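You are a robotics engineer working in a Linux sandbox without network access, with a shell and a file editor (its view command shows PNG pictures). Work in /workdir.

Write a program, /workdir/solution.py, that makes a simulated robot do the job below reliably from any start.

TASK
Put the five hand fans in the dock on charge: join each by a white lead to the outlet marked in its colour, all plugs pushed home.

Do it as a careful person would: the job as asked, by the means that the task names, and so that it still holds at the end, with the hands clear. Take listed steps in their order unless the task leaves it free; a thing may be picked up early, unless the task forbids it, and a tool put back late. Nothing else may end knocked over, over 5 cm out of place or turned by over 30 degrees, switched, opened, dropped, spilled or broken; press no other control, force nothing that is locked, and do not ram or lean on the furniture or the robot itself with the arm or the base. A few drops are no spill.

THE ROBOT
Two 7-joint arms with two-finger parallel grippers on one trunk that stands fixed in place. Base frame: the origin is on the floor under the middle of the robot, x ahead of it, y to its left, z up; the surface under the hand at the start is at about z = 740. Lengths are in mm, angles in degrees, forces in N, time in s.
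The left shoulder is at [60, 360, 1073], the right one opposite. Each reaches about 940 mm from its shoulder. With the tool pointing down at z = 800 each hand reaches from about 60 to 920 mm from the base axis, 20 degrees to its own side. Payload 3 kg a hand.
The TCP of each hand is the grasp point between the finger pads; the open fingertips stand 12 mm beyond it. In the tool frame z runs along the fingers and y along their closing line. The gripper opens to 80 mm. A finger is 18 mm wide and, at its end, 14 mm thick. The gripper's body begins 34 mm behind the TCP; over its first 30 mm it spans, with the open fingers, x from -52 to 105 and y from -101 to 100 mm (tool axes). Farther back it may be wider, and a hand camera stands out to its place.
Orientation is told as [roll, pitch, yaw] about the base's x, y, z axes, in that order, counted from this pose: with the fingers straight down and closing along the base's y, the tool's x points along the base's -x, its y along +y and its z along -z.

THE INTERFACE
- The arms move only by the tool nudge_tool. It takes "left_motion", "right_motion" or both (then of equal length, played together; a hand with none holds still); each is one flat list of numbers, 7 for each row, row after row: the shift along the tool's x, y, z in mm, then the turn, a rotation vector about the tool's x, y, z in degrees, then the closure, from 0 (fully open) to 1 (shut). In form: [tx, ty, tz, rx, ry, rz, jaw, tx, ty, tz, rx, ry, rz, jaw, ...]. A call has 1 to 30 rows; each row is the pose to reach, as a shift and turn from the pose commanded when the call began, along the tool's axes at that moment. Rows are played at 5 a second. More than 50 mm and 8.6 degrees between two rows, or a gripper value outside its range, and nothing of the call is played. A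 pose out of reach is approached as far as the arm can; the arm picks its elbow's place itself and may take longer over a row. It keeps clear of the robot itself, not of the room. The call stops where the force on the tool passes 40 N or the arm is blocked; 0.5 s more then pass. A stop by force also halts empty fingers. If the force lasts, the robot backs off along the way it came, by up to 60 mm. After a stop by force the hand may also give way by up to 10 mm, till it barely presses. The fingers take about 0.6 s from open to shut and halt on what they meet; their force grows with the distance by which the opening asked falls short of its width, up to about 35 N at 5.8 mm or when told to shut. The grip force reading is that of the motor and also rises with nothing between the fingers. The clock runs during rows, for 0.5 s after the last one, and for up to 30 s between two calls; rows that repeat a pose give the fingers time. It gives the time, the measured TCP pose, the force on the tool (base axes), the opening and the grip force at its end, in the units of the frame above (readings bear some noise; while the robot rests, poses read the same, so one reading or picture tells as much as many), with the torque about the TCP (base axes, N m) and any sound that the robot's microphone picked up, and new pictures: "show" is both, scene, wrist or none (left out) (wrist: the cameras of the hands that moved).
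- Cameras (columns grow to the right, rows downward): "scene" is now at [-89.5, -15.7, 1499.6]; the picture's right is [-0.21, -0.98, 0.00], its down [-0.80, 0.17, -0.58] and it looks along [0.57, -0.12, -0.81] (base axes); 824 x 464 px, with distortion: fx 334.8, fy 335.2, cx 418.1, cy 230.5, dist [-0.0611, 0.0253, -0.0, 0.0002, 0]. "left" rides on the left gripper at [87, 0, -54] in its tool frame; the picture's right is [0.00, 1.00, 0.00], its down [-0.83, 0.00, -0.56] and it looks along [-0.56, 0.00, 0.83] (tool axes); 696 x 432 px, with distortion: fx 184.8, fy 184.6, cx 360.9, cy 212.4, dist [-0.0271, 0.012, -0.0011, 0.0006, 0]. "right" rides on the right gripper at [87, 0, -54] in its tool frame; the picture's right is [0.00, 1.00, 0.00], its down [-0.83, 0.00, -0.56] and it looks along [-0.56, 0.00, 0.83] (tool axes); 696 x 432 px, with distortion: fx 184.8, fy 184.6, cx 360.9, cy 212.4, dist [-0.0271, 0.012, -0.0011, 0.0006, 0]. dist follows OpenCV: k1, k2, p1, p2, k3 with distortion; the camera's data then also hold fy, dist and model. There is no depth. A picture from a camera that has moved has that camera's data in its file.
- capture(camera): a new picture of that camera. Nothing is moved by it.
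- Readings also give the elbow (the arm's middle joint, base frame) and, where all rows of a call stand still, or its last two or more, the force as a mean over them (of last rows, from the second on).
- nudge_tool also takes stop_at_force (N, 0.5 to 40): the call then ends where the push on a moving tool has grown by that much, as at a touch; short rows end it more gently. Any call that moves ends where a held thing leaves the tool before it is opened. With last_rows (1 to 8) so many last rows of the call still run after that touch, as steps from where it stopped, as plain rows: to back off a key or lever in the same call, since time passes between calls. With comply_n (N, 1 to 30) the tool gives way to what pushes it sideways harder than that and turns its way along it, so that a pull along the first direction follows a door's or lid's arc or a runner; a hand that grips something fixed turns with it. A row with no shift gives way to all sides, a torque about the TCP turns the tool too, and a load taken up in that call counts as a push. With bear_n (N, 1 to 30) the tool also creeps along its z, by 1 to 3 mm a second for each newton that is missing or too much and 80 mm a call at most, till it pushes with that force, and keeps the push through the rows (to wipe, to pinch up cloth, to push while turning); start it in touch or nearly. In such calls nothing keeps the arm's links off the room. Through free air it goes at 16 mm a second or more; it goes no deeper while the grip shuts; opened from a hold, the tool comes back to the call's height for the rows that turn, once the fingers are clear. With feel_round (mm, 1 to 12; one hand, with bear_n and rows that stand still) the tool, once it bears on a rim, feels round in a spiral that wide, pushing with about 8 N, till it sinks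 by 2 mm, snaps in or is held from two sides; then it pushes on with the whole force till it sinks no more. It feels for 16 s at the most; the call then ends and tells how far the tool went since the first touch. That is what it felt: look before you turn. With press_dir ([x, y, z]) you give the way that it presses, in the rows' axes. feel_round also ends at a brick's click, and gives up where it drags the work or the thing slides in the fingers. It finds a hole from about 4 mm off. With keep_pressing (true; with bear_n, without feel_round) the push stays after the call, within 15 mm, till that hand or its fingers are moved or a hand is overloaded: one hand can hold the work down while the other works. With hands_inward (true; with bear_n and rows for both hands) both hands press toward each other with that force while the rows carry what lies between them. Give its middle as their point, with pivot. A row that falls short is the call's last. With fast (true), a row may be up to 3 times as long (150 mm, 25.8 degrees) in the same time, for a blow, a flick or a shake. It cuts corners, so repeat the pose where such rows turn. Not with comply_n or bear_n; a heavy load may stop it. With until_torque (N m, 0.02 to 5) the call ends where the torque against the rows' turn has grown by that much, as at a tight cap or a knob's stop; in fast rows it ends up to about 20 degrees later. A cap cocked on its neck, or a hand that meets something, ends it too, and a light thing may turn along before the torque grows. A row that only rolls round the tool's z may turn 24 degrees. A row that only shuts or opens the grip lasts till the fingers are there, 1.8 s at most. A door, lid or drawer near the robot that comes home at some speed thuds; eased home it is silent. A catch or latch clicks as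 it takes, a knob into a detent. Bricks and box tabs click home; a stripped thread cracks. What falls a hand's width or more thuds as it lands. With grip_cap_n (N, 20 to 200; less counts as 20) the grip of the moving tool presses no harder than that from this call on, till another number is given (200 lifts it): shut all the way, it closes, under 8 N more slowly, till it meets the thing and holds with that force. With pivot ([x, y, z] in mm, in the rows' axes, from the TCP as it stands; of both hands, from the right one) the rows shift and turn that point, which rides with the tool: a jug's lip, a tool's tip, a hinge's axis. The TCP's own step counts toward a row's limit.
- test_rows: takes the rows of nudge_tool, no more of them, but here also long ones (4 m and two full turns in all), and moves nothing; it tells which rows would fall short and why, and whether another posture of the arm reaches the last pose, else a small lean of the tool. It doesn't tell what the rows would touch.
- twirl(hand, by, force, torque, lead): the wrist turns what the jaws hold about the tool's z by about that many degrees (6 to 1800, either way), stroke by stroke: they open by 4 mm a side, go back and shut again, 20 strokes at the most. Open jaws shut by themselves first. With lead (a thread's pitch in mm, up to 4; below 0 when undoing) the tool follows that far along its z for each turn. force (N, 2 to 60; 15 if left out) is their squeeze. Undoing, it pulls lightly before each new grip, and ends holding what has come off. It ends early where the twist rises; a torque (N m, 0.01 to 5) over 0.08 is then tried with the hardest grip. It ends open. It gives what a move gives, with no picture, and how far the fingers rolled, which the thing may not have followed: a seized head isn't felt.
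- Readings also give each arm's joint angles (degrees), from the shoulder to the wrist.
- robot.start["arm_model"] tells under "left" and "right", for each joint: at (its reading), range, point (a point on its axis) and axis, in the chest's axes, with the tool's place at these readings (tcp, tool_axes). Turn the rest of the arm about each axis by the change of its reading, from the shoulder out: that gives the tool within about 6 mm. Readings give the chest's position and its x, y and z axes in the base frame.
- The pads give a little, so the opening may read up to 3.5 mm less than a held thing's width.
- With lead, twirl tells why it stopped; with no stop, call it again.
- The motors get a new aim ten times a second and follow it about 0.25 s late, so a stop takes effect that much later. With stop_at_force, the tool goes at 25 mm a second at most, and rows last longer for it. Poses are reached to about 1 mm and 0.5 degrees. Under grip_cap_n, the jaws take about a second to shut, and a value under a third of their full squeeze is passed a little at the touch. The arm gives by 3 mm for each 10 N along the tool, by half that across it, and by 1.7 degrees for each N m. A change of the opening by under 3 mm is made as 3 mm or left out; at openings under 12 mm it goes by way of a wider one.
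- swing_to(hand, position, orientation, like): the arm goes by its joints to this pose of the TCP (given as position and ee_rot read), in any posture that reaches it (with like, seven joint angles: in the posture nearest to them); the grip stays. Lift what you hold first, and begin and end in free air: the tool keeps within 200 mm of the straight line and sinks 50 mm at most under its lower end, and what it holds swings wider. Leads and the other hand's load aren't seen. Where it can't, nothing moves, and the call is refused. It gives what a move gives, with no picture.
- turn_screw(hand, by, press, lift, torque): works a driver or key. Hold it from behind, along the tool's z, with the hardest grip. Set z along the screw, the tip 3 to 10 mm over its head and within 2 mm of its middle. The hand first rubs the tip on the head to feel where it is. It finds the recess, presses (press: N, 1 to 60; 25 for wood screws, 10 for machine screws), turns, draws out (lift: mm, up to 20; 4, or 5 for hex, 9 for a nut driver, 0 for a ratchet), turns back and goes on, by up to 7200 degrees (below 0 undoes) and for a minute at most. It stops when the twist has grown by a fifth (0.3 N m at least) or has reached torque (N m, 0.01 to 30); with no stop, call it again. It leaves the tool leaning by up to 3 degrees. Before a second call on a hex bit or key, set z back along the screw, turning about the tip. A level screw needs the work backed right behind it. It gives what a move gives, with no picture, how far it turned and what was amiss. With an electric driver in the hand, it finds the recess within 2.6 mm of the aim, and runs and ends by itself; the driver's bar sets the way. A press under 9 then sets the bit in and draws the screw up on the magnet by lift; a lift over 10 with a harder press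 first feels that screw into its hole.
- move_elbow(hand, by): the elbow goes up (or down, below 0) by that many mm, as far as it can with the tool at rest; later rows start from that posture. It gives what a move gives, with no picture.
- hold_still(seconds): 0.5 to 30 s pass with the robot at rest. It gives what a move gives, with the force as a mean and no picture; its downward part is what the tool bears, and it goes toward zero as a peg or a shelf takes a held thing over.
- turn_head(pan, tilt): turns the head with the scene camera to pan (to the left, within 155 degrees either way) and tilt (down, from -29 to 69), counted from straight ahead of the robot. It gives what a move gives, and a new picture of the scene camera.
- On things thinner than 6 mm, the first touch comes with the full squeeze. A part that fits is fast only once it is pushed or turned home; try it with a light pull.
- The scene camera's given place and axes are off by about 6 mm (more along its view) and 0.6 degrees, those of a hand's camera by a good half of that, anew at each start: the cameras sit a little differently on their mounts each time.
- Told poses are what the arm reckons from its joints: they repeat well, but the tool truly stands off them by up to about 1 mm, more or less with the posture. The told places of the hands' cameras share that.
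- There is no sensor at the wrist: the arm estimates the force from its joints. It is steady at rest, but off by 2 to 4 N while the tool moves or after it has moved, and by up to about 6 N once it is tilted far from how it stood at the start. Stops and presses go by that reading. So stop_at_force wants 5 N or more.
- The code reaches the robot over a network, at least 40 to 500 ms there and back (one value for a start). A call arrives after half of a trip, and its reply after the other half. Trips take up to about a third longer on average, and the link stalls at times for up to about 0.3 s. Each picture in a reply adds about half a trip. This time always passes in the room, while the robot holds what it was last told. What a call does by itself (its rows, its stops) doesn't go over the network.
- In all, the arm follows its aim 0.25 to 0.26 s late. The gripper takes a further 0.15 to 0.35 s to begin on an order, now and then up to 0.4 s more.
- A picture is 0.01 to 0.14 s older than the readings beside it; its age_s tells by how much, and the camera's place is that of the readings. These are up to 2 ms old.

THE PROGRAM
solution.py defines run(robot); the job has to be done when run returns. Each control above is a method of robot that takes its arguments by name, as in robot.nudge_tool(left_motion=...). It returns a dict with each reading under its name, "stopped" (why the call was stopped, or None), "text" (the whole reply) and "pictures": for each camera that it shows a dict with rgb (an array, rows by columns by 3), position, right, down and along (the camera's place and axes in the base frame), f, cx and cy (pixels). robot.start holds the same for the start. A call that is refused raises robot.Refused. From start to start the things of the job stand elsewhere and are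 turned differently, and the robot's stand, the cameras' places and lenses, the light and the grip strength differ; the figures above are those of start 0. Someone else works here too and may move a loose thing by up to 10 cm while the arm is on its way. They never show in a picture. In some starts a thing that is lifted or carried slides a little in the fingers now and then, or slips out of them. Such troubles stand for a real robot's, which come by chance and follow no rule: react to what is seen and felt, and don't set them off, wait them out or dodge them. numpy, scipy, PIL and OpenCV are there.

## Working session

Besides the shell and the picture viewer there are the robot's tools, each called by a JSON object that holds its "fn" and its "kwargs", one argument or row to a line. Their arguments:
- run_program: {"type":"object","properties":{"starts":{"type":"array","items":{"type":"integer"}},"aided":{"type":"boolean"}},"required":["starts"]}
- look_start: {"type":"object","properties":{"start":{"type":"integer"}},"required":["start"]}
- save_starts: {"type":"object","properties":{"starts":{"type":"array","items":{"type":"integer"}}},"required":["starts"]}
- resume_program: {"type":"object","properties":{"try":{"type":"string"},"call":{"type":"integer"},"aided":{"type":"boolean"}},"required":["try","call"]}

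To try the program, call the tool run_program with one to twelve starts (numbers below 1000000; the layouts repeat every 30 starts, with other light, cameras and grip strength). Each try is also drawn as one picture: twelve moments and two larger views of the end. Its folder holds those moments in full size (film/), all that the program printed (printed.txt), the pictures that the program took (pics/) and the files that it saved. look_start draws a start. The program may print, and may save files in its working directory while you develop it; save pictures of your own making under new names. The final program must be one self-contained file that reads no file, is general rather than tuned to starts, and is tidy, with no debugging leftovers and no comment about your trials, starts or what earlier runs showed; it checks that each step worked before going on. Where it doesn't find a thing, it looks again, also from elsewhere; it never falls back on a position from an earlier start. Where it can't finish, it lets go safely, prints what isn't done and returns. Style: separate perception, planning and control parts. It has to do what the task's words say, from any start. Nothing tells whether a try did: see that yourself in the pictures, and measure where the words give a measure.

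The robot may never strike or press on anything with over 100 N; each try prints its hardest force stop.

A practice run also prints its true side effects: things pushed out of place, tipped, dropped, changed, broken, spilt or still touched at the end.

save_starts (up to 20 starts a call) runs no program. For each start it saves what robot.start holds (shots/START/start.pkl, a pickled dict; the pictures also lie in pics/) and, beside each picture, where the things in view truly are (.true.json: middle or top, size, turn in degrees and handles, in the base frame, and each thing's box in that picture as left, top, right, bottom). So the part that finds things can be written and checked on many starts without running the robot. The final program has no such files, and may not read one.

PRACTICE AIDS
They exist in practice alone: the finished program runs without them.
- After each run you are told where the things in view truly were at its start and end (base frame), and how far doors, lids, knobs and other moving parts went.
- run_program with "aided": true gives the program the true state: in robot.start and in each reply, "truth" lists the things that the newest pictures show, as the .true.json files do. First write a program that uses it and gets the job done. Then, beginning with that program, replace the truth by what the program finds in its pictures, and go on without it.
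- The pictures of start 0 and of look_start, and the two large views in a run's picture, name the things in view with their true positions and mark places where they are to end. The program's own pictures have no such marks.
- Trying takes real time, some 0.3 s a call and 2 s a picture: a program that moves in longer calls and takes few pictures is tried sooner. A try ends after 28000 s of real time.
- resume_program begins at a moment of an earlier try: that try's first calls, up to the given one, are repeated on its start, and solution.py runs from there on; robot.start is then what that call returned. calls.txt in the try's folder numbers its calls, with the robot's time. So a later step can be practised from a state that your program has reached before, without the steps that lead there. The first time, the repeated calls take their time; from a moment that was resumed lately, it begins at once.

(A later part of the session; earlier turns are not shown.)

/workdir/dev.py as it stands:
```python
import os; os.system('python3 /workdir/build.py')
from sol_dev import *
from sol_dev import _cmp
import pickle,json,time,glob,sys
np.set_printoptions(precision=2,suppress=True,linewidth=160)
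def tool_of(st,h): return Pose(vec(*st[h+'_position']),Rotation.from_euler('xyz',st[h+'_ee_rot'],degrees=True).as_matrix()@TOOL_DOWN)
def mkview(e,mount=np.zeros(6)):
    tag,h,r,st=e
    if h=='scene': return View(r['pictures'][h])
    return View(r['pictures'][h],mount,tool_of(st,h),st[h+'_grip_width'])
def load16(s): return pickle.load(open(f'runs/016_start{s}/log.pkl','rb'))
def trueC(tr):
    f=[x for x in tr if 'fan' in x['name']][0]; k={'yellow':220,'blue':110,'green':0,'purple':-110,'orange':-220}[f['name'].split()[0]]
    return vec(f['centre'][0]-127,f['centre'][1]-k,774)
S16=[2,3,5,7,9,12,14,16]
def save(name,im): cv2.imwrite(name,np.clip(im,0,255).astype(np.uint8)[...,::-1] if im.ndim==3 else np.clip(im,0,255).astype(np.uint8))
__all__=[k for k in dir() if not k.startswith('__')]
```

```bash
cd /workdir; cat src/e_table.py src/e_trail.py
```

```text
# ============================================================================
# Perception: the leads on the table
# ============================================================================

STEPS = np.array([(3, 0), (3, 1), (2, 1), (2, 2), (1, 2), (1, 3)])
STEPS = np.vstack([STEPS @ np.linalg.matrix_power([[0, 1], [-1, 0]], k) for k in range(4)])
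STEP_ANGLES = np.degrees(np.arctan2(STEPS[:, 1], STEPS[:, 0]))


def oriented(profile, angle, radius):
    """A filter kernel from a profile(along, across), in cells."""
    x, y = np.mgrid[-radius:radius + 1, -radius:radius + 1]
    c, s, _ = direction(angle)
    return profile(c * x + s * y, c * y - s * x).astype(np.float32)


def cord_profile(along, across):
    kernel = (1 - (across / 1.3) ** 2) * np.exp(-0.5 * (across / 1.3) ** 2 - 0.5 * (along / 2.0) ** 2)
    return np.where(kernel > 0, kernel / kernel[kernel > 0].sum(), -kernel / kernel[kernel < 0].sum())


def plug_profile(along, across):
    body = (abs(along) < 6.5) & (abs(across) < 2.3)
    flanks = (abs(along) < 9) & (abs(across) > 5.5) & (abs(across) < 7.5)
    beyond = (abs(along) > 11.5) & (abs(along) < 14) & (abs(across) > 1.5) & (abs(across) < 5)
    return body / body.sum() - 0.35 * flanks / flanks.sum() - 0.35 * beyond / beyond.sum()


class Survey:
    """What some pictures from above show on the table: white cells, the run of cords, and the plugs."""
    CELL = 2.0
    WELL_SEEN = 450.0       # the cost (distance times slant) up to which a view is trusted to show every plug
    XS, YS = np.arange(-280.0, 300.0, CELL), np.arange(-640.0, 640.0, CELL)

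    def __init__(self, views, dock, boxes=DOCK_BOXES):
        self.dock, self.boxes, self.pictures = dock, boxes, views
        self.views = [view.without([dock.frame.apply(box_corners(*box)) for box in boxes]) for view in views]
        grid = plane_grid(dock.frame, self.XS, self.YS, CORD_RADIUS + 1 - HUB_HEIGHT)
        self.cost = np.full(grid.shape[:2], np.inf)
        self.white = np.zeros(grid.shape[:2], np.float32)
        self.colour = np.zeros(grid.shape, np.float32)
        self.ridge = np.zeros((len(STEPS) // 2,) + grid.shape[:2], np.float32)
        seeds = []
        for view in self.views:
            seeds += self._add(view, grid)
        self.known = np.isfinite(self.cost)
        self.plugs = self._identify(seeds)

    def _add(self, view, grid):
        ray = view.camera.p - grid
        slant = np.linalg.norm(ray, axis=2) / ray[..., 2]
        valid = view.sees(grid) & (slant < 2.2)
        level = np.where(valid, view.sample(grid, view.whiteness), 9).astype(np.float32)
        ground = cv2.morphologyEx(level, cv2.MORPH_OPEN, np.ones((21, 21), np.uint8))
        white = np.clip((level - ground - 0.25) / 0.5, 0, 1) * valid
        inside = cv2.distanceTransform(valid.astype(np.uint8), cv2.DIST_L2, 3)
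        cost = np.where(valid, slant ** 2 * ray[..., 2] + 60 * np.maximum(5 - inside, 0), np.inf)
        better = cost < self.cost
        self.cost[better], self.white[better] = cost[better], white[better]
        self.colour[better] = view.sample(grid)[better]
        for k, ridge in enumerate(self.ridge):
            ridge[better] = cv2.filter2D(white, -1, oriented(cord_profile, STEP_ANGLES[k], 5))[better]
        angles = np.arange(0, 180, 15)
        match = np.array([cv2.filter2D(white, -1, oriented(plug_profile, a, 15)) for a in angles])
        top = match.max(0)
        cells = np.argwhere((top > 0.62) & (top == ndimage.maximum_filter(top, 9)))
        return [(cost[i, j], i, j, angles[np.argmax(match[:, i, j])]) for i, j in cells]

    def _identify(self, seeds):
        found, tried = [], []
        for cost, i, j, angle in sorted(seeds):
            place = self.place((i, j))
            settled = any(p.score > 0.6 and np.linalg.norm(p.spine(7)[1:-1] - place, axis=1).min() < 11 for p in found)
            poor = cost > min(1.6 * self.cost[i, j], self.WELL_SEEN + 150)
            if settled or poor or any(np.linalg.norm(place - t) < 3 for t in tried):
                continue
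            tried.append(place)
            plug = identify_plug(self.views, place, self.dock.yaw + angle, self.dock.table)
            if plug and plug.score > 0.38:
                found.append(plug)
        plugs = []
        for plug in sorted(found, key=lambda p: -p.score):
            if all(np.linalg.norm(plug.spine(7)[2:-2, None] - p.spine(7)[1:-1], axis=2).min() > 7 for p in plugs):
                plugs.append(plug)
        return plugs

    def place(self, cells):
        cells = np.asarray(cells)
        return self.dock.frame.apply(np.stack([self.XS[cells[..., 0]], self.YS[cells[..., 1]],
                                               np.full(cells.shape[:-1], CORD_RADIUS - HUB_HEIGHT)], -1))

    def cell(self, points):
        local = self.dock.frame.local(points)
        return tuple(np.clip(np.rint((local[..., k] - axis[0]) / self.CELL), 0, len(axis) - 1).astype(int)
                     for k, axis in enumerate((self.XS, self.YS)))

    def shows_well(self, point):
        return self.cost[self.cell(point)] < self.WELL_SEEN

    def front_edge(self):
        """The table's near edge, as x in the dock's frame: the first marked change of colour toward the robot."""
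        shades = np.log(self.colour + 20)
        bare = self.known & (self.white < 0.1)
        rows = [i for i, x in enumerate(self.XS) if x < -90 and bare[i].sum() > 60]
        profile = np.array([np.median(shades[i][bare[i]], axis=0) for i in rows])
        change = np.linalg.norm(profile[4:] - profile[:-4], axis=1)
        marked = (change > 0.35 * change.max()) & (change == ndimage.maximum_filter(change, 9))
        return self.XS[rows[2 + np.flatnonzero(marked)[-1]]]

    @cached_property
    def _network(self):
        """A graph of (cell, heading) in which steps along a cord are cheap and bends and gaps are dear."""
        passable = cv2.dilate((self.white > 0.4).astype(np.uint8), np.ones((5, 5), np.uint8))
        passable[:4] = passable[-4:] = passable[:, :4] = passable[:, -4:] = 0
        cells = np.argwhere(passable)
        number = np.full(passable.shape, -1)
        number[tuple(cells.T)] = np.arange(len(cells))
        sources, targets, costs, n = [], [], [], len(STEPS)
        for k, step in enumerate(STEPS):
            start = np.flatnonzero(number[tuple((cells + step).T)] >= 0)
            trail = [tuple((cells[start] + np.rint(step * share).astype(int)).T) for share in (0.5, 1.0)]
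            lack = np.mean([1 - np.clip(self.ridge[k % (n // 2)][t] / 0.6, 0, 1) for t in trail], axis=0)
            gap = np.mean([1 - self.white[t] for t in trail], axis=0)
            cost = np.linalg.norm(step) * self.CELL * (0.1 + lack ** 2 + 4 * gap ** 2)
            for bend in range(-2, 3):
                sources.append(start * n + (k + bend) % n)
                targets.append(number[trail[1]] * n + k)
                costs.append(cost + 0.8 * bend ** 2 + 0.5 * (abs(bend) > 1))
        graph = sparse.csr_matrix((np.concatenate(costs), (np.concatenate(sources), np.concatenate(targets))),
                                  shape=(len(cells) * n,) * 2)
        return cells, graph

    def _nodes(self, plug, sign):
        cells, _ = self._network
        near = np.flatnonzero(np.linalg.norm((self.place(cells) - plug.tail)[:, :2], axis=1) < 3.5)
        ways = np.flatnonzero(abs(wrap(STEP_ANGLES + self.dock.yaw - heading(sign * plug.axis))) < 25)
        return (near[:, None] * len(STEPS) + ways).ravel()

    def trace(self, plug, others):
        """For each other plug, (doubt, points) of the best run of cord from this plug to it."""
        cells, graph = self._network
        sources = self._nodes(plug, -1)
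        runs = [(np.inf, None)] * len(others)
        if len(sources):
            cost, before, _ = dijkstra(graph, indices=sources, min_only=True, return_predecessors=True, limit=400)
            for k, other in enumerate(others):
                ends = self._nodes(other, 1)
                if len(ends) and np.isfinite(cost[ends].min()):
                    path = [ends[np.argmin(cost[ends])]]
                    while before[path[-1]] >= 0:
                        path.append(before[path[-1]])
                    points = self.place(cells[np.array(path[::-1]) // len(STEPS)])
                    length = np.linalg.norm(np.diff(points, axis=0), axis=1).sum()
                    runs[k] = (cost[path[0]] - 0.1 * length + 0.5 * abs(length - CORD_LENGTH), points)
        return runs


def plug_at(view, plug):
    """A plug as one close picture shows it where it was seen before, or None if it isn't there."""
    seen = best_of(refit([view], Plug(plug.shape, plug.pose.shifted(shift * plug.axis)), (4, 3, 2, 1.5))
                   for shift in (0, -3, 3))
    if seen.score > 0.5 and apart(seen, plug) < 6:
        return seen
    return plug if rate_filling([view], Plug(plug.shape, plug.pose, 1.0)).score > 0.55 else None


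def plug_near(view, plug, dock):
    """A plug that may have slid and swung a little since it was laid down flat, or None."""
    found = [refit([view], Plug(plug.shape, plug.pose.shifted(shift * plug.axis)), (4, 3, 2, 1.5))
             for shift in (0, -4, 4, -8, 8)]
    if best_of(found).score < 0.7:
        others = Survey([view], dock).plugs
        found += [other for other in others if other.shape is plug.shape and apart(other, plug) < 35]
    return best_of(found) if best_of(found).score > 0.35 else None


@dataclass(eq=False)
class Lead:
    """A lead's plugs, as far as they lie on the table, and the run of its cord where it could be followed."""
    small: Plug = None
    large: Plug = None
    cord: np.ndarray = None
    doubt: float = 0.0
    socket: np.ndarray = None       # where its small plug is home, once it is
    lane: float = 0.0               # from then on, the y in the dock's frame over which its cord can be lifted

    def plug(self, shape):
        return self.small if shape is SMALL else self.large

    @property
    def plugs(self):
        return [plug for plug in (self.small, self.large) if plug]

    @property
    def certainty(self):
        return sum(plug.score for plug in self.plugs) + (self.socket is not None)

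    @property
    def middle(self):
        if self.cord is not None:
            return self.cord.mean(0)
        return np.mean([plug.tail - 60 * plug.axis for plug in self.plugs], axis=0)


def apart(a, b, limit=np.inf):
    """How unlike two plugs lie."""
    if not (a and b):
        return limit
    return min(np.linalg.norm(a.pose.p - b.pose.p) + 0.2 * abs(wrap(heading(a.axis) - heading(b.axis))), limit)


def unlike(a, b):
    return apart(a.small, b.small, 100) + apart(a.large, b.large, 100)


def pair_plugs(survey, earlier, count):
    """Group the plugs into leads: by the run of the cords, by lying side by side, and by the earlier grouping.

    Plugs that were seen earlier and lie where this survey shows little are kept. A doubtful plug on its own is
    taken for a lead only if there are fewer than count without it."""
    plugs = survey.plugs + [old for lead in earlier for old in lead.plugs if not survey.shows_well(old.pose.p)
                            and all(np.linalg.norm(old.pose.p - p.pose.p) > 16 for p in survey.plugs)]
    smalls, larges = ([p for p in plugs if p.shape is shape] for shape in (SMALL, LARGE))
    starts = [Lead(small) for small in smalls] + [Lead(socket=old.socket) for old in earlier if old.socket is not None]
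    runs = [survey.trace(small, larges) for small in smalls]
    cost = np.full((len(starts) + len(larges),) * 2, 60.0)
    cost[len(starts):, len(larges):] = 0
    for (i, start), (j, large) in itertools.product(enumerate(starts), enumerate(larges)):
        if start.small:
            beside = start.small.pose.local(large.pose.p)
            hints = [0.3 * unlike(Lead(start.small, large), old) for old in earlier]
            hints.append(5 + 2 * np.hypot(beside[0], abs(beside[1]) - 38)
                         + 60 * np.linalg.norm(start.small.axis - large.axis))
            cost[i, j] = 0.7 * min(runs[i][j][0], 130) + min(60, *hints) + 40 * (1.5 - start.small.score - large.score)
            if min(start.small.score, large.score) > 0.6 and apart(start.small, large) < CORD_LENGTH:
                cost[i, j] = min(cost[i, j], 105 + 0.08 * cost[i, j])
        else:
            seen = tether_evidence(survey, large, start.socket) if large in survey.plugs else 0.4
            debug("  tether", survey.dock.frame.local(large.pose.p)[:2].round(), seen) if seen and large in survey.plugs else 0  #DBG
            cost[i, j] = (15 + 100 * max(0.75 - large.score, 0) + 170 * max(0.62 - seen, 0)
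                          + 200 * (np.linalg.norm(large.tail - start.socket) > CORD_LENGTH + 40))
            for old in earlier:
                mine = old.socket is start.socket
                cost[i, j] += 0.15 * apart(large, old.large, 200) if mine else 35 * (apart(large, old.large) < 10)
    leads = []
    for i, j in zip(*linear_sum_assignment(cost)):
        lead = starts[i] if i < len(starts) else Lead()
        lead.large, lead.doubt = larges[j] if j < len(larges) else None, cost[i, j]
        if lead.small and lead.large and runs[i][j][0] < 100:
            lead.cord = runs[i][j][1]
        if lead.socket is not None or lead.plugs:
            leads.append(lead)
    leads.sort(key=lambda lead: -lead.certainty)
    return [lead for k, lead in enumerate(leads) if k < count or lead.certainty > 0.58]


# ============================================================================
# Perception: a cord in space
# ============================================================================

CORD_STEP = 5.0
HIGHEST_ARCH = 125.0        # over the hub
BENDS = np.array([(0, 0, 0)] + [size * direction(a) for size, count in ((0.14, 6), (0.34, 9))
                                for a in np.arange(count) * 360 / count])[:, :2]


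def inside_boxes(points, boxes, margin=0.0):
    low, high = np.array(boxes, float).transpose(1, 0, 2)
    return ((points[..., None, :] > low - margin) & (points[..., None, :] < high + margin)).all(-1).any(-1)


def cord_evidence(views, points, ways):
    """How clearly the pictures show a white cord through these points along these ways, from 0 to 1."""
    total, weights = np.zeros(len(points)), np.full(len(points), 0.25)
    for view in views:
        pixels = view.project(points)
        along = view.project(points + ways) - pixels
        distance = np.linalg.norm(points - view.camera.p, axis=1)
        across = along[:, ::-1] * (1, -1) / (np.linalg.norm(along, axis=1)[:, None] + 1e-9)
        across *= (1.6 + CORD_RADIUS * view.focal[0] / np.maximum(view.camera.local(points)[:, 2], 40))[:, None]
        grid = (pixels + across * vec(0, -1, 1, -0.45, 0.45)[:, None, None]).astype(np.float32)
        middle, left, right, *flanks = cv2.remap(view.whiteness, grid, None, cv2.INTER_LINEAR)
        lighter = np.clip((middle - np.maximum(left, right)) / 0.3, 0, 1)
        borders = [np.clip(np.maximum(abs(flank - beside), middle - beside) / 0.2, 0, 1)
                   for flank, beside in zip(flanks, (left, right))]
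        pale = np.clip((middle - view.white_level + 1.05) / 0.35, 0, 1)
        weight = cv2.remap(view.clear, grid[:1], None, cv2.INTER_NEAREST)[0] * np.minimum(220 / distance, 1) ** 3
        total += weight * pale * (0.2 + 0.35 * lighter + 0.45 * borders[0] * borders[1])
        weights += weight
    return total / weights


def follow_cord(views, dock, start, way, length, goal=None):
    """The run of the cord that leaves this point this way, by a beam search through all the pictures.

    With a goal, it has to end there. Returns its points and the evidence for each."""
    points, ways, merit, trail = start[None], way[None], np.zeros(1), []
    for left in np.arange(length - CORD_STEP, -1, -CORD_STEP):
        side = np.cross(ways, np.where(abs(ways[:, 2:]) < 0.8, UP, UP[::-1]))
        side /= np.linalg.norm(side, axis=1)[:, None]
        ways = (ways[:, None] + BENDS @ np.stack([side, np.cross(ways, side)], 1)).reshape(-1, 3)
        ways /= np.linalg.norm(ways, axis=1)[:, None]
        parents, bends = np.divmod(np.arange(len(ways)), len(BENDS))
        points = points[parents] + CORD_STEP * ways
        local, evidence = dock.frame.local(points), cord_evidence(views, points, ways)
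        solid = inside_boxes(local, DOCK_BOXES[:2], -2) | (local[:, 2] < 0.5 - HUB_HEIGHT) & (local[:, 0] > dock.edge)
        merit = merit[parents] + evidence - 1.5 * (BENDS[bends] ** 2).sum(1) - solid - (local[:, 2] > HIGHEST_ARCH)
        if goal is not None:
            merit -= 0.1 * np.maximum(np.linalg.norm(points - goal, axis=1) - 0.97 * left - 12, 0)
        order = np.argsort(-merit)[:3000]
        cells = np.rint(np.hstack([points[order] / 1.5, ways[order] / 0.3])).astype(np.int64) @ 1009 ** np.arange(6)
        keep = order[np.sort(np.unique(cells, return_index=True)[1])[:450]]
        points, ways, merit = points[keep], ways[keep], merit[keep]
        trail.append((parents[keep], points, evidence[keep]))
    index, run = 0, []
    for parents, points, evidence in reversed(trail):
        run.append((*points[index], evidence[index]))
        index = parents[index]
    run = np.array(run[::-1])
    return run[:, :3], run[:, 3]


def first_crossing(survey, plug, other):
    """Where the cords from two plugs first cross: (point, the one's way there, the other's), or None."""
    cords = [follow_cord(survey.pictures, survey.dock, one.tail, -one.axis, 150)[0] * (1, 1, 0)
             for one in (plug, other)]
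    meetings = np.argwhere(np.linalg.norm(cords[0][:, None] - cords[1], axis=2) < 6)
    if not len(meetings):
        return None
    ends = [cord[k] for cord, k in zip(cords, meetings[0])]
    ways = [unit(end - (cord[k - 4] if k > 3 else one.tail * (1, 1, 0)))
            for cord, k, end, one in zip(cords, meetings[0], ends, (plug, other))]
    slant = np.cross(*ways)[2]
    if abs(slant) < 0.25:
        return None
    point = ends[0] + ways[0] * np.cross(ends[1] - ends[0], ways[1])[2] / slant
    return point + (survey.dock.table + 2 * CORD_RADIUS) * UP, *ways


def cord_height(views, point, way):
    """The height of a level cord near this point, from how it shifts sideways between these pictures."""
    across, offsets, found = np.cross(UP, way), np.arange(-9, 9.01, 0.1), []
    grid = point + offsets[:, None, None] * across + np.arange(-4, 5)[:, None] * way
    for view in [view for view in views if view.sees(grid).all()] or views:
        profile = -ndimage.gaussian_filter1d(view.sample(grid, view.whiteness).mean(1), 16, order=2)
        ray = point - view.camera.p
        found.append((ray @ across / -ray[2], offsets[np.argmax(profile - (abs(offsets) > 4.5))]))
    return point[2] + np.polyfit(*np.transpose(found), 1)[0]


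def lies_under(views, point, way, other_way):
    """Whether the cord that passes a crossing this way lies lower, to both sides of it, than the other one."""
    span = 8 / abs(np.cross(way, other_way)[2])
    own, other = (np.mean([cord_height(views, point + side * span * along, along) for side in (1, -1)])
                  for along in (way, other_way))
    debug("heights", own - point[2] + 4, other - point[2] + 4)  #DBG
    return own < other - 0.5


def follow_tether(survey, plug, socket):
    return follow_cord(survey.pictures, survey.dock, plug.tail, -plug.axis, CORD_LENGTH - 25, socket + 55 * UP)


def tether_evidence(survey, plug, socket):
    """How clearly a cord runs from this plug on the table to the plug that stands in this socket, from 0 to 1."""
    if np.linalg.norm(plug.tail - socket - 55 * UP) > CORD_LENGTH - 15:
        return 0.0
    _, evidence = follow_tether(survey, plug, socket)
    return (evidence.mean() + evidence[:40].mean()) / 2


def find_lane(survey, plug, socket):
    """The y, in the dock's frame, toward which a plugged cord can be lifted without catching under a fan's loop:
    the side on which it passes the loops if it lies low there, else that of its free plug."""
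    cord, evidence = follow_tether(survey, plug, socket)
    cord, row = survey.dock.frame.local(cord), survey.dock.frame.local(socket)[1]
    k = np.argmax(cord[:, 0] > 12)
    debug("  lane", cord[k], evidence[:k + 1].mean())  #DBG
    if k and cord[k, 2] < 15 and evidence[:k + 1].mean() > 0.5:
        return row + 1.5 * (cord[k, 1] - row)
    return cord[0, 1]
```

```bash
cd /workdir; cat src/d_plug.py src/g_ctl.py
```

```text
# ============================================================================
# Perception: plugs
# ============================================================================

@dataclass(eq=False)
class Plug:
    shape: PlugShape
    pose: Pose
    score: float = 0.0

    @property
    def axis(self):
        return self.pose.R[:, 0]

    @property
    def roll(self):
        """0 when it lies flat, 90 when it stands on its edge."""
        return np.degrees(np.arctan2(abs(self.pose.R[2, 1]), abs(self.pose.R[2, 2])))

    @property
    def on_edge(self):
        return self.roll > 50

    @property
    def pitch(self):
        return np.degrees(np.arcsin(self.axis[2]))

    @property
    def lowest(self):
        return self.pose.apply(np.vstack(self.shape.parts))[:, 2].min()

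    @property
    def tail(self):
        return self.pose.p - self.axis * self.shape.length / 2

    def spine(self, n=9):
        return self.pose.p + np.outer(np.linspace(-0.5, 0.5, n) * self.shape.length, self.axis)


SHADED_SHARE = 0.45   # of the body's lower half, which is too dark to count


def silhouette(view, shape, pose):
    """Points of the plug's outline in this picture (plug frame), their outward normals there, and their parts."""
    parts, toward = np.array(shape.parts), unit(pose.local(view.camera.p))
    if abs(toward[2]) > 0.5:        # the metal's flanks mirror the surroundings; only its broad face is light
        parts[0, :, 2] = np.sign(toward[2]) * shape.tip[2] / 2
    parts[1] -= SHADED_SHARE * np.outer(np.minimum(parts[1, :, 1:] @ pose.R[2, 1:], 0), pose.R[2] * (0, 1, 1))
    pixels = view.project(pose.apply(parts))
    rings = [cv2.convexHull(p.astype(np.float32), returnPoints=False)[:, 0] for p in pixels]
    borders = []
    for p, ring in zip(pixels, rings):
        edges = np.roll(p[ring], -1, 0) - p[ring]
        lengths = np.linalg.norm(edges, axis=1) + 1e-9
        borders.append((p[ring], edges[:, ::-1] * (1, -1) / lengths[:, None], lengths))
    result = []
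    for part, (ring, (_, normals, lengths)) in enumerate(zip(rings, borders)):
        ends = np.cumsum(lengths)
        along = (np.arange(24) + 0.5) * ends[-1] / 24 if part != 1 else (np.arange(56) + 0.5) * ends[-1] / 56
        edge = np.searchsorted(ends, along)
        share = ((ends[edge] - along) / lengths[edge])[:, None]
        a, b = ring[edge], np.roll(ring, -1)[edge]
        points = parts[part][a] * share + parts[part][b] * (1 - share)
        places = pixels[part][a] * share + pixels[part][b] * (1 - share)
        keep = points[:, 0] > 0.5 - shape.length / 2
        for other, (corners, outward, _) in enumerate(borders):
            if other != part:
                keep &= (places @ outward.T - (corners * outward).sum(1)).max(1) > 0.7
        result.append((points[keep], normals[edge][keep], np.full(keep.sum(), part)))
    return [np.concatenate(column) for column in zip(*result)]


def find_edges(view, pixels, normals, reach, either_way=False):
    """Along each normal, the offset of the step from light to dark, and its height."""
    steps = np.arange(-reach - 1, reach + 1.01, 0.5)
    grid = (pixels[:, None] + normals[:, None] * steps[:, None]).astype(np.float32)
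    profile = cv2.remap(view.whiteness, grid, None, cv2.INTER_LINEAR)
    visible = cv2.remap(view.clear, grid[:, len(steps) // 2, None], None, cv2.INTER_LINEAR)[:, 0] > 0.99
    drop = profile[:, :-4] - profile[:, 4:]
    drop = np.abs(drop) if either_way else drop
    steps = steps[2:-2]
    i = np.clip(np.argmax(drop * np.exp(-0.5 * (steps / reach) ** 2), axis=1), 1, len(steps) - 2)
    a, b, c = (drop[np.arange(len(i)), i + k] for k in (-1, 0, 1))
    return steps[i] + np.clip(0.25 * (a - c) / np.minimum(a - 2 * b + c, -1e-6), -0.5, 0.5), b, visible


EDGE_BIAS = 0.35     # pixels by which blur makes a white thing look larger


def fit_plug(views, shape, pose, prior, reaches=(4, 3, 2, 2, 1.5), either_way=False):
    """Move a plug till its outline lies on the edges in all pictures; prior(pose) gives further residuals.

    Each picture may be off by about a pixel against the others."""
    probes, count = np.eye(6) * 0.1, len(views)
    slips, score = np.zeros((count, 2)), 0.0
    damping = np.diag([0.1, 0.1, 0.1, 0.002, 0.005, 0.005] + [0.0] * 2 * count)
    for reach in reaches:
        moved = [pose] + [pose.nudged(d) for d in probes]
        rest = np.array([prior(m) for m in moved])
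        rows = [block_diag((rest[1:] - rest[0]).T / 0.1, np.eye(2 * count) / 0.6)]
        wanted, marks = [-rest[0], -slips.ravel() / 0.6], []
        for view, slip, own in zip(views, slips, np.eye(count)):
            points, normals, parts = silhouette(view, shape, pose)
            pixels = view.project(np.array([m.apply(points) for m in moved])) + slip
            offset, height, visible = find_edges(view, pixels[0], normals, reach, either_way)
            offset -= EDGE_BIAS
            quality = np.clip(height / (0.25 if either_way else 0.6), 0, 1) * visible
            weight = quality * np.where(parts == 1, 1.0, 0.6) / np.sqrt(1 + (offset / (0.35 * reach)) ** 2) / 1.2
            slopes = np.hstack([((pixels[1:] - pixels[0]) * normals).sum(2).T / 0.1, np.kron(own, normals)])
            rows.append(slopes * weight[:, None])
            wanted.append(offset * weight)
            marks.append(np.column_stack([quality * np.exp(-0.5 * (offset / 0.7) ** 2), parts])[visible])
        marks = np.vstack(marks)
        if len(marks) < 25:
            return Plug(shape, pose, 0.0)
        score = sum(share * marks[marks[:, 1] == part, 0].sum() / max((marks[:, 1] == part).sum(), 3)
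                    for part, share in enumerate((0.2, 0.6, 0.2)))
        a, b = np.vstack(rows), np.concatenate(wanted)
        change = np.linalg.solve(a.T @ a + damping, a.T @ b)
        pose, slips = pose.nudged(change[:6]), slips + change[6:].reshape(-1, 2)
    return Plug(shape, pose, score)


def rate_filling(views, plug):
    """Lower a plug's score by the share of its body that doesn't look light."""
    (length, width, thickness), start = plug.shape.body, plug.shape.sleeve[0] - plug.shape.length / 2
    inside = plug.pose.apply([(start + x, y * (width / 2 - 2.5), z * (thickness / 2 - 2.5))
                              for x in np.linspace(3, length - 3, 6) for y in (-1, 0, 1) for z in (-1, 1)])
    around = plug.pose.p + 24 * np.array([direction(a) for a in range(0, 360, 15)])
    light = []
    for view in views:
        levels = view.sample(inside, view.whiteness)[view.sees(inside)]
        if len(levels):
            ground = np.percentile(view.sample(around, view.whiteness), 25)
            light.append(levels > 0.5 * (ground + np.percentile(levels, 75)))
    plug.score *= np.concatenate(light).mean() ** 2 if light else 0.0
    return plug


def keeping_level(start, firmness=1.0):
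    """Prior for a plug that may slide and swing about the vertical, but keeps its height and its lean."""
    return lambda pose: firmness * np.append((pose.p[2] - start.p[2]) / 0.15, (pose.R[2] - start.R[2]) / 0.005)


def lying(shape, place, yaw, height, on_edge=False):
    return Pose(vec(place[0], place[1], height + shape.body[1 if on_edge else 2] / 2),
                turn(0, 0, yaw) @ turn(90 * on_edge, 0, 0))


def best_views(views, place, count=3):
    """The pictures that show this place best: near, from above, and not hidden by the hand."""
    around = place + box_corners((-14, -14, 0), (14, 14, 0))
    def cost(view):
        ray = view.camera.p - place
        return np.linalg.norm(ray) ** 2 / max(ray[2], 1.0) + 400 * (1 - view.sees(around).mean())
    ranked = sorted((v for v in views if v.sees(around).any()), key=cost)
    return [v for v in ranked[:count] if cost(v) < 2.2 * cost(ranked[0])]


def refit(views, plug, reaches, firmness=1.0):
    return rate_filling(views, fit_plug(views, plug.shape, plug.pose, keeping_level(plug.pose, firmness), reaches))


def best_of(plugs):
    return max(plugs, key=lambda plug: plug.score)


def identify_plug(views, place, yaw, height):
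    """The plug that best explains the pictures near this place, pointing along yaw or against it.

    It is taken to rest level at this height, flat or on edge, unless another pose fits clearly better."""
    views = best_views(views, vec(place[0], place[1], height))
    if not views:
        return None
    tries = [refit(views, Plug(shape, lying(shape, place, yaw + flip, height + 0.5, on_edge)), (4, 3, 2))
             for shape in (LARGE, SMALL) for flip in (0, 180) for on_edge in (False, True)]
    merit = lambda plug: plug.score - 0.08 * (plug.roll > 45)
    tries.sort(key=merit, reverse=True)
    level = refit(views, tries[0], (1.5, 1.5))
    if level.score < 0.75:
        level = max((refit(views, Plug(t.shape, t.pose.shifted(turn(0, 0, yaw) @ shift)), (2, 1.5, 1.5))
                     for t in tries[:3] for shift in ((0, 0, 0), (4, 0, 0), (-4, 0, 0), (0, 2.5, 0), (0, -2.5, 0))),
                    key=merit)
    if level.score > 0.75 or len(views) < 2:
        return level
    free = best_of(refit(views, t, (4, 3, 2, 2, 1.5), 0.03) for t in tries[:2] + [level])
    return free if free.score > level.score + 0.13 else level


def plug_in_fingers(view, expected):
    """The held plug as the hand's own camera shows it, near the pose that is expected."""
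    def prior(pose):
        offset = expected.pose.local(pose.p)
        return np.concatenate([offset / (20, 1.5, 0.4), rotvec_of(expected.pose.R.T @ pose.R) / (0.5, 1.5, 4)])
    tries = [fit_plug([view], expected.shape, expected.pose.nudged(vec(shift, 0, 0, 0, 0, 0)), prior,
                      (3, 2, 1.5, 1.5), either_way=True) for shift in (0, -3, 3, -6, 6, -9, 9)]
    return max(tries, key=lambda plug: plug.score - 0.005 * np.linalg.norm(plug.pose.p - expected.pose.p))


def gone_from(views, shape, hole, forward):
    """Whether these pictures show that no plug stands in this hole: in all of them its body would look light, and
    less tinted than the handle or label in front of the hole."""
    def shades(points):
        return np.vstack([np.log(view.sample(points)[view.sees(points)] + 30) - view.white_level for view in views])
    views = sorted(views, key=lambda view: np.linalg.norm(view.camera.p - hole))[:3]
    body = shades(hole + np.outer(np.linspace(5, shape.body[0] - 3, 6), UP))
    patch = shades(hole - 21 * forward + box_corners((-3, -9, 0), (3, 9, 0)))
    if len(body) < 6 or len(patch) < 6:
        return False
    tint = np.median(patch - patch.mean(1, keepdims=True), axis=0)
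    white = (body.min(1) > -0.6) & (body @ tint < 0.7 * tint @ tint)
    debug("  stands", shape.name, np.mean(white)) if np.mean(white) < 0.9 else 0  #DBG
    return np.mean(white) < 0.35


# ============================================================================
# Control
# ============================================================================

OUT_OF_REACH = "out of reach"
PADS_GIVE = 0.7


class Setback(Exception):
    """A step didn't work out; the job looks again and goes on from what it finds."""


class Blocked(Setback):
    """An arm didn't get through."""


class Arm:
    """One arm with its gripper and camera."""

    def __init__(self, robot, hand):
        self.robot, self.hand, self.side = robot, hand, SIDE[hand]
        self.shoulder = SHOULDER * (1, self.side, 1)
        self.reply = robot.start
        self.mount = np.zeros(6)
        self.dock = None
        self.heard = set()              # "snap" once a plug has gone home, "pop" once one has come out
        self.taken_at = None            # the station at which the plug in the fingers was picked up
        self.way_back = []              # stations that lead back toward it with the cord clear of the dock
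        self.opening = min(self.width, FULL_OPENING)
        self.station = Station(np.zeros(3))
        self._adopt_pose()

    @property
    def pose(self):
        angles = Rotation.from_euler("xyz", self.reply[self.hand + "_ee_rot"], degrees=True)
        return Pose(vec(*self.reply[self.hand + "_position"]), angles.as_matrix() @ TOOL_DOWN)

    @property
    def width(self):
        return self.reply[self.hand + "_grip_width"]

    @property
    def force(self):
        return vec(*self.reply[self.hand + "_contact_force"])

    @property
    def snapped(self):
        return "snap" in self.heard

    def _adopt_pose(self):
        """Count from the measured pose, as the robot does after a stop."""
        self.aim = self.pose
        pitch, roll, yaw = Rotation.from_matrix(self.aim.R @ TOOL_DOWN).as_euler("yxz", degrees=True)
        self.station = Station(self.aim.p, self.station.yaw + wrap(yaw - self.station.yaw), -pitch, roll)

    def _note(self, reply):
        self.reply = reply
        sounds = " ".join(line for line in reply["text"].splitlines() if line.startswith("heard"))
        self.heard |= {sound for sound in ("snap", "pop") if sound in sounds}
        debug_reply(self, reply)  #DBG

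    def _path(self, stations, step, angle):
        path, here = [], self.station
        for goal in stations:
            swing = np.linalg.norm(goal.angles - here.angles)
            count = max(1, int(np.ceil(max(np.linalg.norm(goal.p - here.p) / step, swing / angle))))
            path += [here.toward(goal, (k + 1) / count) for k in range(count)]
            here = goal
        return path

    def _rows(self, path):
        closure = 1 - self.opening / FULL_OPENING
        rows = [(*self.aim.local(s.p), *rotvec_of(self.aim.R.T @ s.pose.R), closure) for s in path]
        return {self.hand + "_motion": [float(value) for row in rows for value in row]}

    def can_follow(self, *stations):
        for step, angle in ((30, 10), (45, 14), (65, 18), (100, 25), (200, 45), (400, 90)):
            path = self._path(stations, step, angle)
            if len(path) <= 30:
                try:
                    return "fall short" not in self.robot.test_rows(**self._rows(path))["text"]
                except self.robot.Refused:
                    break
        return False

    def _just_missed(self):
        """The row, if any, of which the last call fell short by little for its height over the table."""
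        miss = re.search(r"row (\d+): .*?short by ([\d.]+) mm and ([\d.]+) degrees", self.reply["text"])
        room = min(30.0, 0.4 * (self.pose.p[2] - self.dock.table - 15)) if self.dock else 0.0
        return int(miss[1]) if miss and float(miss[2]) < room and float(miss[3]) < 10 else None

    def move(self, *stations, step=40.0, rest=1, **options):
        """Go through these stations, cutting corners that are just out of reach. Returns why the move ended early,
        or None."""
        path, misses = self._path(stations, step, 7.5), 0
        path += path[-1:] * rest
        while path:
            part = path[:20]
            try:
                self._note(self.robot.nudge_tool(**self._rows(part), **options))
            except self.robot.Refused as refusal:
                self._adopt_pose()
                return str(refusal)
            self.station, self.aim = part[-1], part[-1].pose
            short = OUT_OF_REACH in self.reply["text"] or np.linalg.norm(self.pose.p - self.aim.p) > 12
            if not (short or self.reply["stopped"]):
                path = path[20:]
                continue
            row, misses = self._just_missed(), misses + 1
            self._adopt_pose()
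            if self.reply["stopped"] or not row or misses > 25 or np.linalg.norm(part[row - 1].p - path[-1].p) < 1:
                return self.reply["stopped"] or OUT_OF_REACH
            path = self._path(path[row:], 45.0, 8.0)
        return None

    def go(self, *stations, within=0.0, **options):
        """A move that has to get through, or, if its end is out of reach, to come within this distance of it."""
        why = self.move(*stations, **options)
        if why and not (why == OUT_OF_REACH and np.linalg.norm(self.pose.p - stations[-1].p) < within):
            debug("stopped", why[:90], self.force)  #DBG
            raise Blocked(f"the {self.hand} arm didn't get through")

    def close_in(self, target, heights, **options):
        """Come down over a target by stages, each making up for what the arm missed sideways in the last."""
        offset = np.zeros(3)
        for height in heights:
            self.go(target.shifted(height * UP + offset), step=14, **options)
            offset = offset + np.clip(0.9 * (target.p - self.pose.p) * (1, 1, 0), -2, 2)
        return target.shifted(offset)

    def open(self, opening):
        self.opening = opening
        self.move(self.station, rest=2)

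    def shut(self, gently=False):
        """Shut the fingers. Returns the width of what they hold."""
        self.opening = 0.0
        for _ in range(2):
            if not self.move(self.station, rest=6 if gently else 2, grip_cap_n=20 if gently else 200):
                break
        return self.width

    def holds_flat(self, shape, tolerance=1.5):
        """Whether the fingers are shut on the narrow sides of such a plug."""
        return abs(self.width + PADS_GIVE - shape.body[1]) <= tolerance

    def ease_wrist(self, goal, *stations):
        """Go to goal in a posture from which the further stations are in reach. If need be the wrist is taken round
        first: the hand leans back, turns aside, leans forward again and turns back."""
        cord_side = np.copysign(1, self.taken_at.yaw - goal.yaw)
        detours = [[]] + [[replace(goal, tilt=tilt), replace(goal, tilt=tilt, yaw=goal.yaw + swing),
                           replace(goal, yaw=goal.yaw + swing)]
                          for tilt in (10, -15) for swing in cord_side * vec(40, 70, -40, -70, 100, -100)]
        for further in (stations, stations, stations[:1]):
            detour = next((way for way in detours if self.can_follow(*way, goal, *further)), None)
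            debug("ease", detour and detour[1].angles, self.reply[self.hand + "_joint angles"]) if detour != [] else 0  #DBG
            if detour is not None and not self.move(*detour, goal, step=16, rest=2) and self.can_follow(*further):
                return
        self.go(goal, step=16, rest=2)

    def look(self):
        reply = self.robot.capture(camera=self.hand)
        view = View(reply["pictures"][self.hand], self.mount, self.pose, self.width)
        debug_view(self, reply, view)  #DBG
        return view

    def _swing(self, place):
        like = [-self.side * heading(place - self.shoulder), -20, 0, 145, 0, 58, 0]
        try:
            self._note(self.robot.swing_to(hand=self.hand, position=[float(v) for v in place],
                                           orientation=[0.0, 0.0, 0.0], like=[float(v) for v in like]))
        except self.robot.Refused:
            return False
        self.station = Station(place)
        self._adopt_pose()
        return np.linalg.norm(self.pose.p - place) < 20

    def withdraw(self, place):
        """Rise clear of everything and swing to this place, into the posture in the middle of the joints' ranges."""
        high = self.station.at_height(max(self.station.p[2], place[2]))
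        unfolded = high.shifted(150 * unit((high.p - self.shoulder) * (1, 1, 0)))
        for station in (high, replace(high, tilt=0.0), unfolded, replace(unfolded, tilt=0.0),
                        high.toward(Station(place), 0.5), Station(place), None):
            if station:
                self.move(station, rest=0)
            if (self.pose.p[2] > place[2] - 50 or not station) and self._swing(place):
                return
            debug("withdraw failed", self.pose.p, self.reply[self.hand + "_joint angles"])  #DBG
        if np.linalg.norm(self.pose.p - place) > 40:
            raise Setback(f"the {self.hand} arm couldn't draw back")
```

```bash
cd /workdir; for r in runs/06[34]_*; do echo -n "$r: "; grep -h "^seated" $r/printed.txt | tr '\n' ' '; tail -1 $r/calls.txt | cut -c1-60; done; cat ov.py; cat vv.py
```

```text
runs/063_start123: seated 10 setbacks 0 616 1148.8 s swing_to
runs/063_start126: seated 10 setbacks 2 756 1425.6 s swing_to
runs/063_start127: seated 10 setbacks 1 694 1334.0 s swing_to
runs/063_start131: seated 10 setbacks 1 754 1554.1 s swing_to
runs/063_start136: seated 10 setbacks 0 691 1188.9 s swing_to
runs/063_start138: seated 10 setbacks 3 821 1510.8 s swing_to
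runs/063_start139: seated 10 setbacks 2 676 1322.3 s swing_to
runs/063_start140: seated 10 setbacks 3 869 1645.2 s swing_to
runs/063_start142: seated 10 setbacks 1 679 1248.8 s swing_to
runs/063_start143: seated 10 setbacks 1 626 1192.2 s swing_to
runs/063_start144: seated 10 setbacks 0 581 1151.9 s swing_to
runs/063_start145: seated 10 setbacks 1 625 1098.1 s swing_to
runs/064_start146: seated 6 setbacks 52 2857 4996.2 s swing_to
runs/064_start147: seated 4 setbacks 52 3116 4934.6 s swing_to
runs/064_start148: seated 10 setbacks 0 642 1083.0 s swing_to
runs/064_start149: seated 10 setbacks 8 1250 2165.3 s swing_to
runs/064_start150: seated 10 setbacks 1 730 1255.5 s swing_to
runs/064_start151: seated 10 setbacks 0 647 1071.4 s swing_to
runs/064_start152: seated 10 setbacks 7 1617 2690.7 s swing_to
runs/064_start154: seated 10 setbacks 0 612 1146.9 s swing_to
runs/064_start155: seated 10 setbacks 2 840 1471.3 s swing_to
runs/064_start163: seated 9 setbacks 2 639 1114.5 s swing_to
runs/064_start165: seated 4 setbacks 71 2724 5554.9 s swing_to
runs/064_start167: seated 7 setbacks 39 2839 4371.5 s swing_to
# overview: python3 ov.py RUN [t0 t1]
import sys,re,glob
r=glob.glob(f'runs/{sys.argv[1]}')[0]; t0,t1=(map(float,sys.argv[2:4]) if len(sys.argv)>3 else (0,1e9)); out=[]; n=0
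for l in open(r+'/log.txt'):
    m=re.match(r'\[(\d+)\] +(.*)',l)
    if not m or not t0<=int(m[1])<=t1: continue
    s=m[2]; w=s.split()
    if w[0]=='push': n+=1; continue
    if 'heard: snap' in s: out.append(f'SNAP({n+1})'); n=-1
    elif w[0]=='FAN': out.append(f'\n{m[1]} FAN{w[1]}')
    elif w[0]=='SETBACK': out.append(f'\n  {m[1]} !'+s[8:].replace('Trying again: ','').replace('the ',''))
    elif w[0] in('carry','scrape'): out.append(w[0]+w[1][0])
    elif w[0]=='layout': out.append(f'{m[1]}:spread'+w[2][0])
    elif w[0] in('haul','unfold','final','sweep'): out.append(f'{m[1]}:'+w[0])
    elif w[0]=='heights': out.append(s)
    elif 'PINNED' in s: out.append(f'{m[1]}:PINNED')
    elif 'at 40 N' in s: out.append(f'{m[1]}:40N')
    elif 'left the tool' in s: out.append(f'{m[1]}:SLIP')
    elif 'heard' in s: out.append(f'{m[1]}:'+re.search(r'heard: (\w+)',s)[1])
print(*out)
# vv.py run cols scale crop ids... : montage of logged views
from dev import *
def load(run):
    return pickle.load(open(glob.glob(f'runs/{run}*/dbg.pkl')[0],'rb'))
def view_of(D,i):
    e=D['views'][i]; p=dict(e['pic']); p['rgb']=cv2.imdecode(p['rgb'],1); v=View(p,e['mount'],Pose(*e['tool']),e['opening']); v.no=i; v.truth=e['truth']; return v
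def survey_of(D,k):
    e=D['surveys'][k]; d=e['dock']; return Survey([view_of(D,i) for i in e['views']],Dock(Pose(d[0],d[1]),d[2],d[3],d[4]))
if __name__=='__main__':
    D=load(sys.argv[1]); cols=int(sys.argv[2]); sc=float(sys.argv[3]); crop=sys.argv[4]; ims=[]
    for i in map(int,sys.argv[5:]):
        v=view_of(D,i); x0,y0,x1,y1=(0,0,696,390) if crop=='-' else map(int,crop.split(','))
        im=cv2.resize(v.rgb[y0:y1,x0:x1],None,fx=sc,fy=sc,interpolation=cv2.INTER_CUBIC if sc>1 else cv2.INTER_AREA).clip(0,255).astype(np.uint8)
        for tag,no,name,p,R,s in D['plugs']:
            if no==i:
                sh=LARGE if name=='large' else SMALL; P,_,_=silhouette(v,sh,Pose(p,R))
                for q in v.project(Pose(p,R).apply(P)): cv2.circle(im,np.rint((q-[x0,y0]+.5)*sc-.5).astype(int).tolist(),int(sc>2),(255,0,0),-1)
        cv2.putText(im,str(i),(3,16),0,.6,(255,0,0),2); ims.append(im)
    ims+=[ims[0]*0]*(-len(ims)%cols); save('v/m.png',np.vstack([np.hstack(ims[i:i+cols]) for i in range(0,len(ims),cols)]))
```

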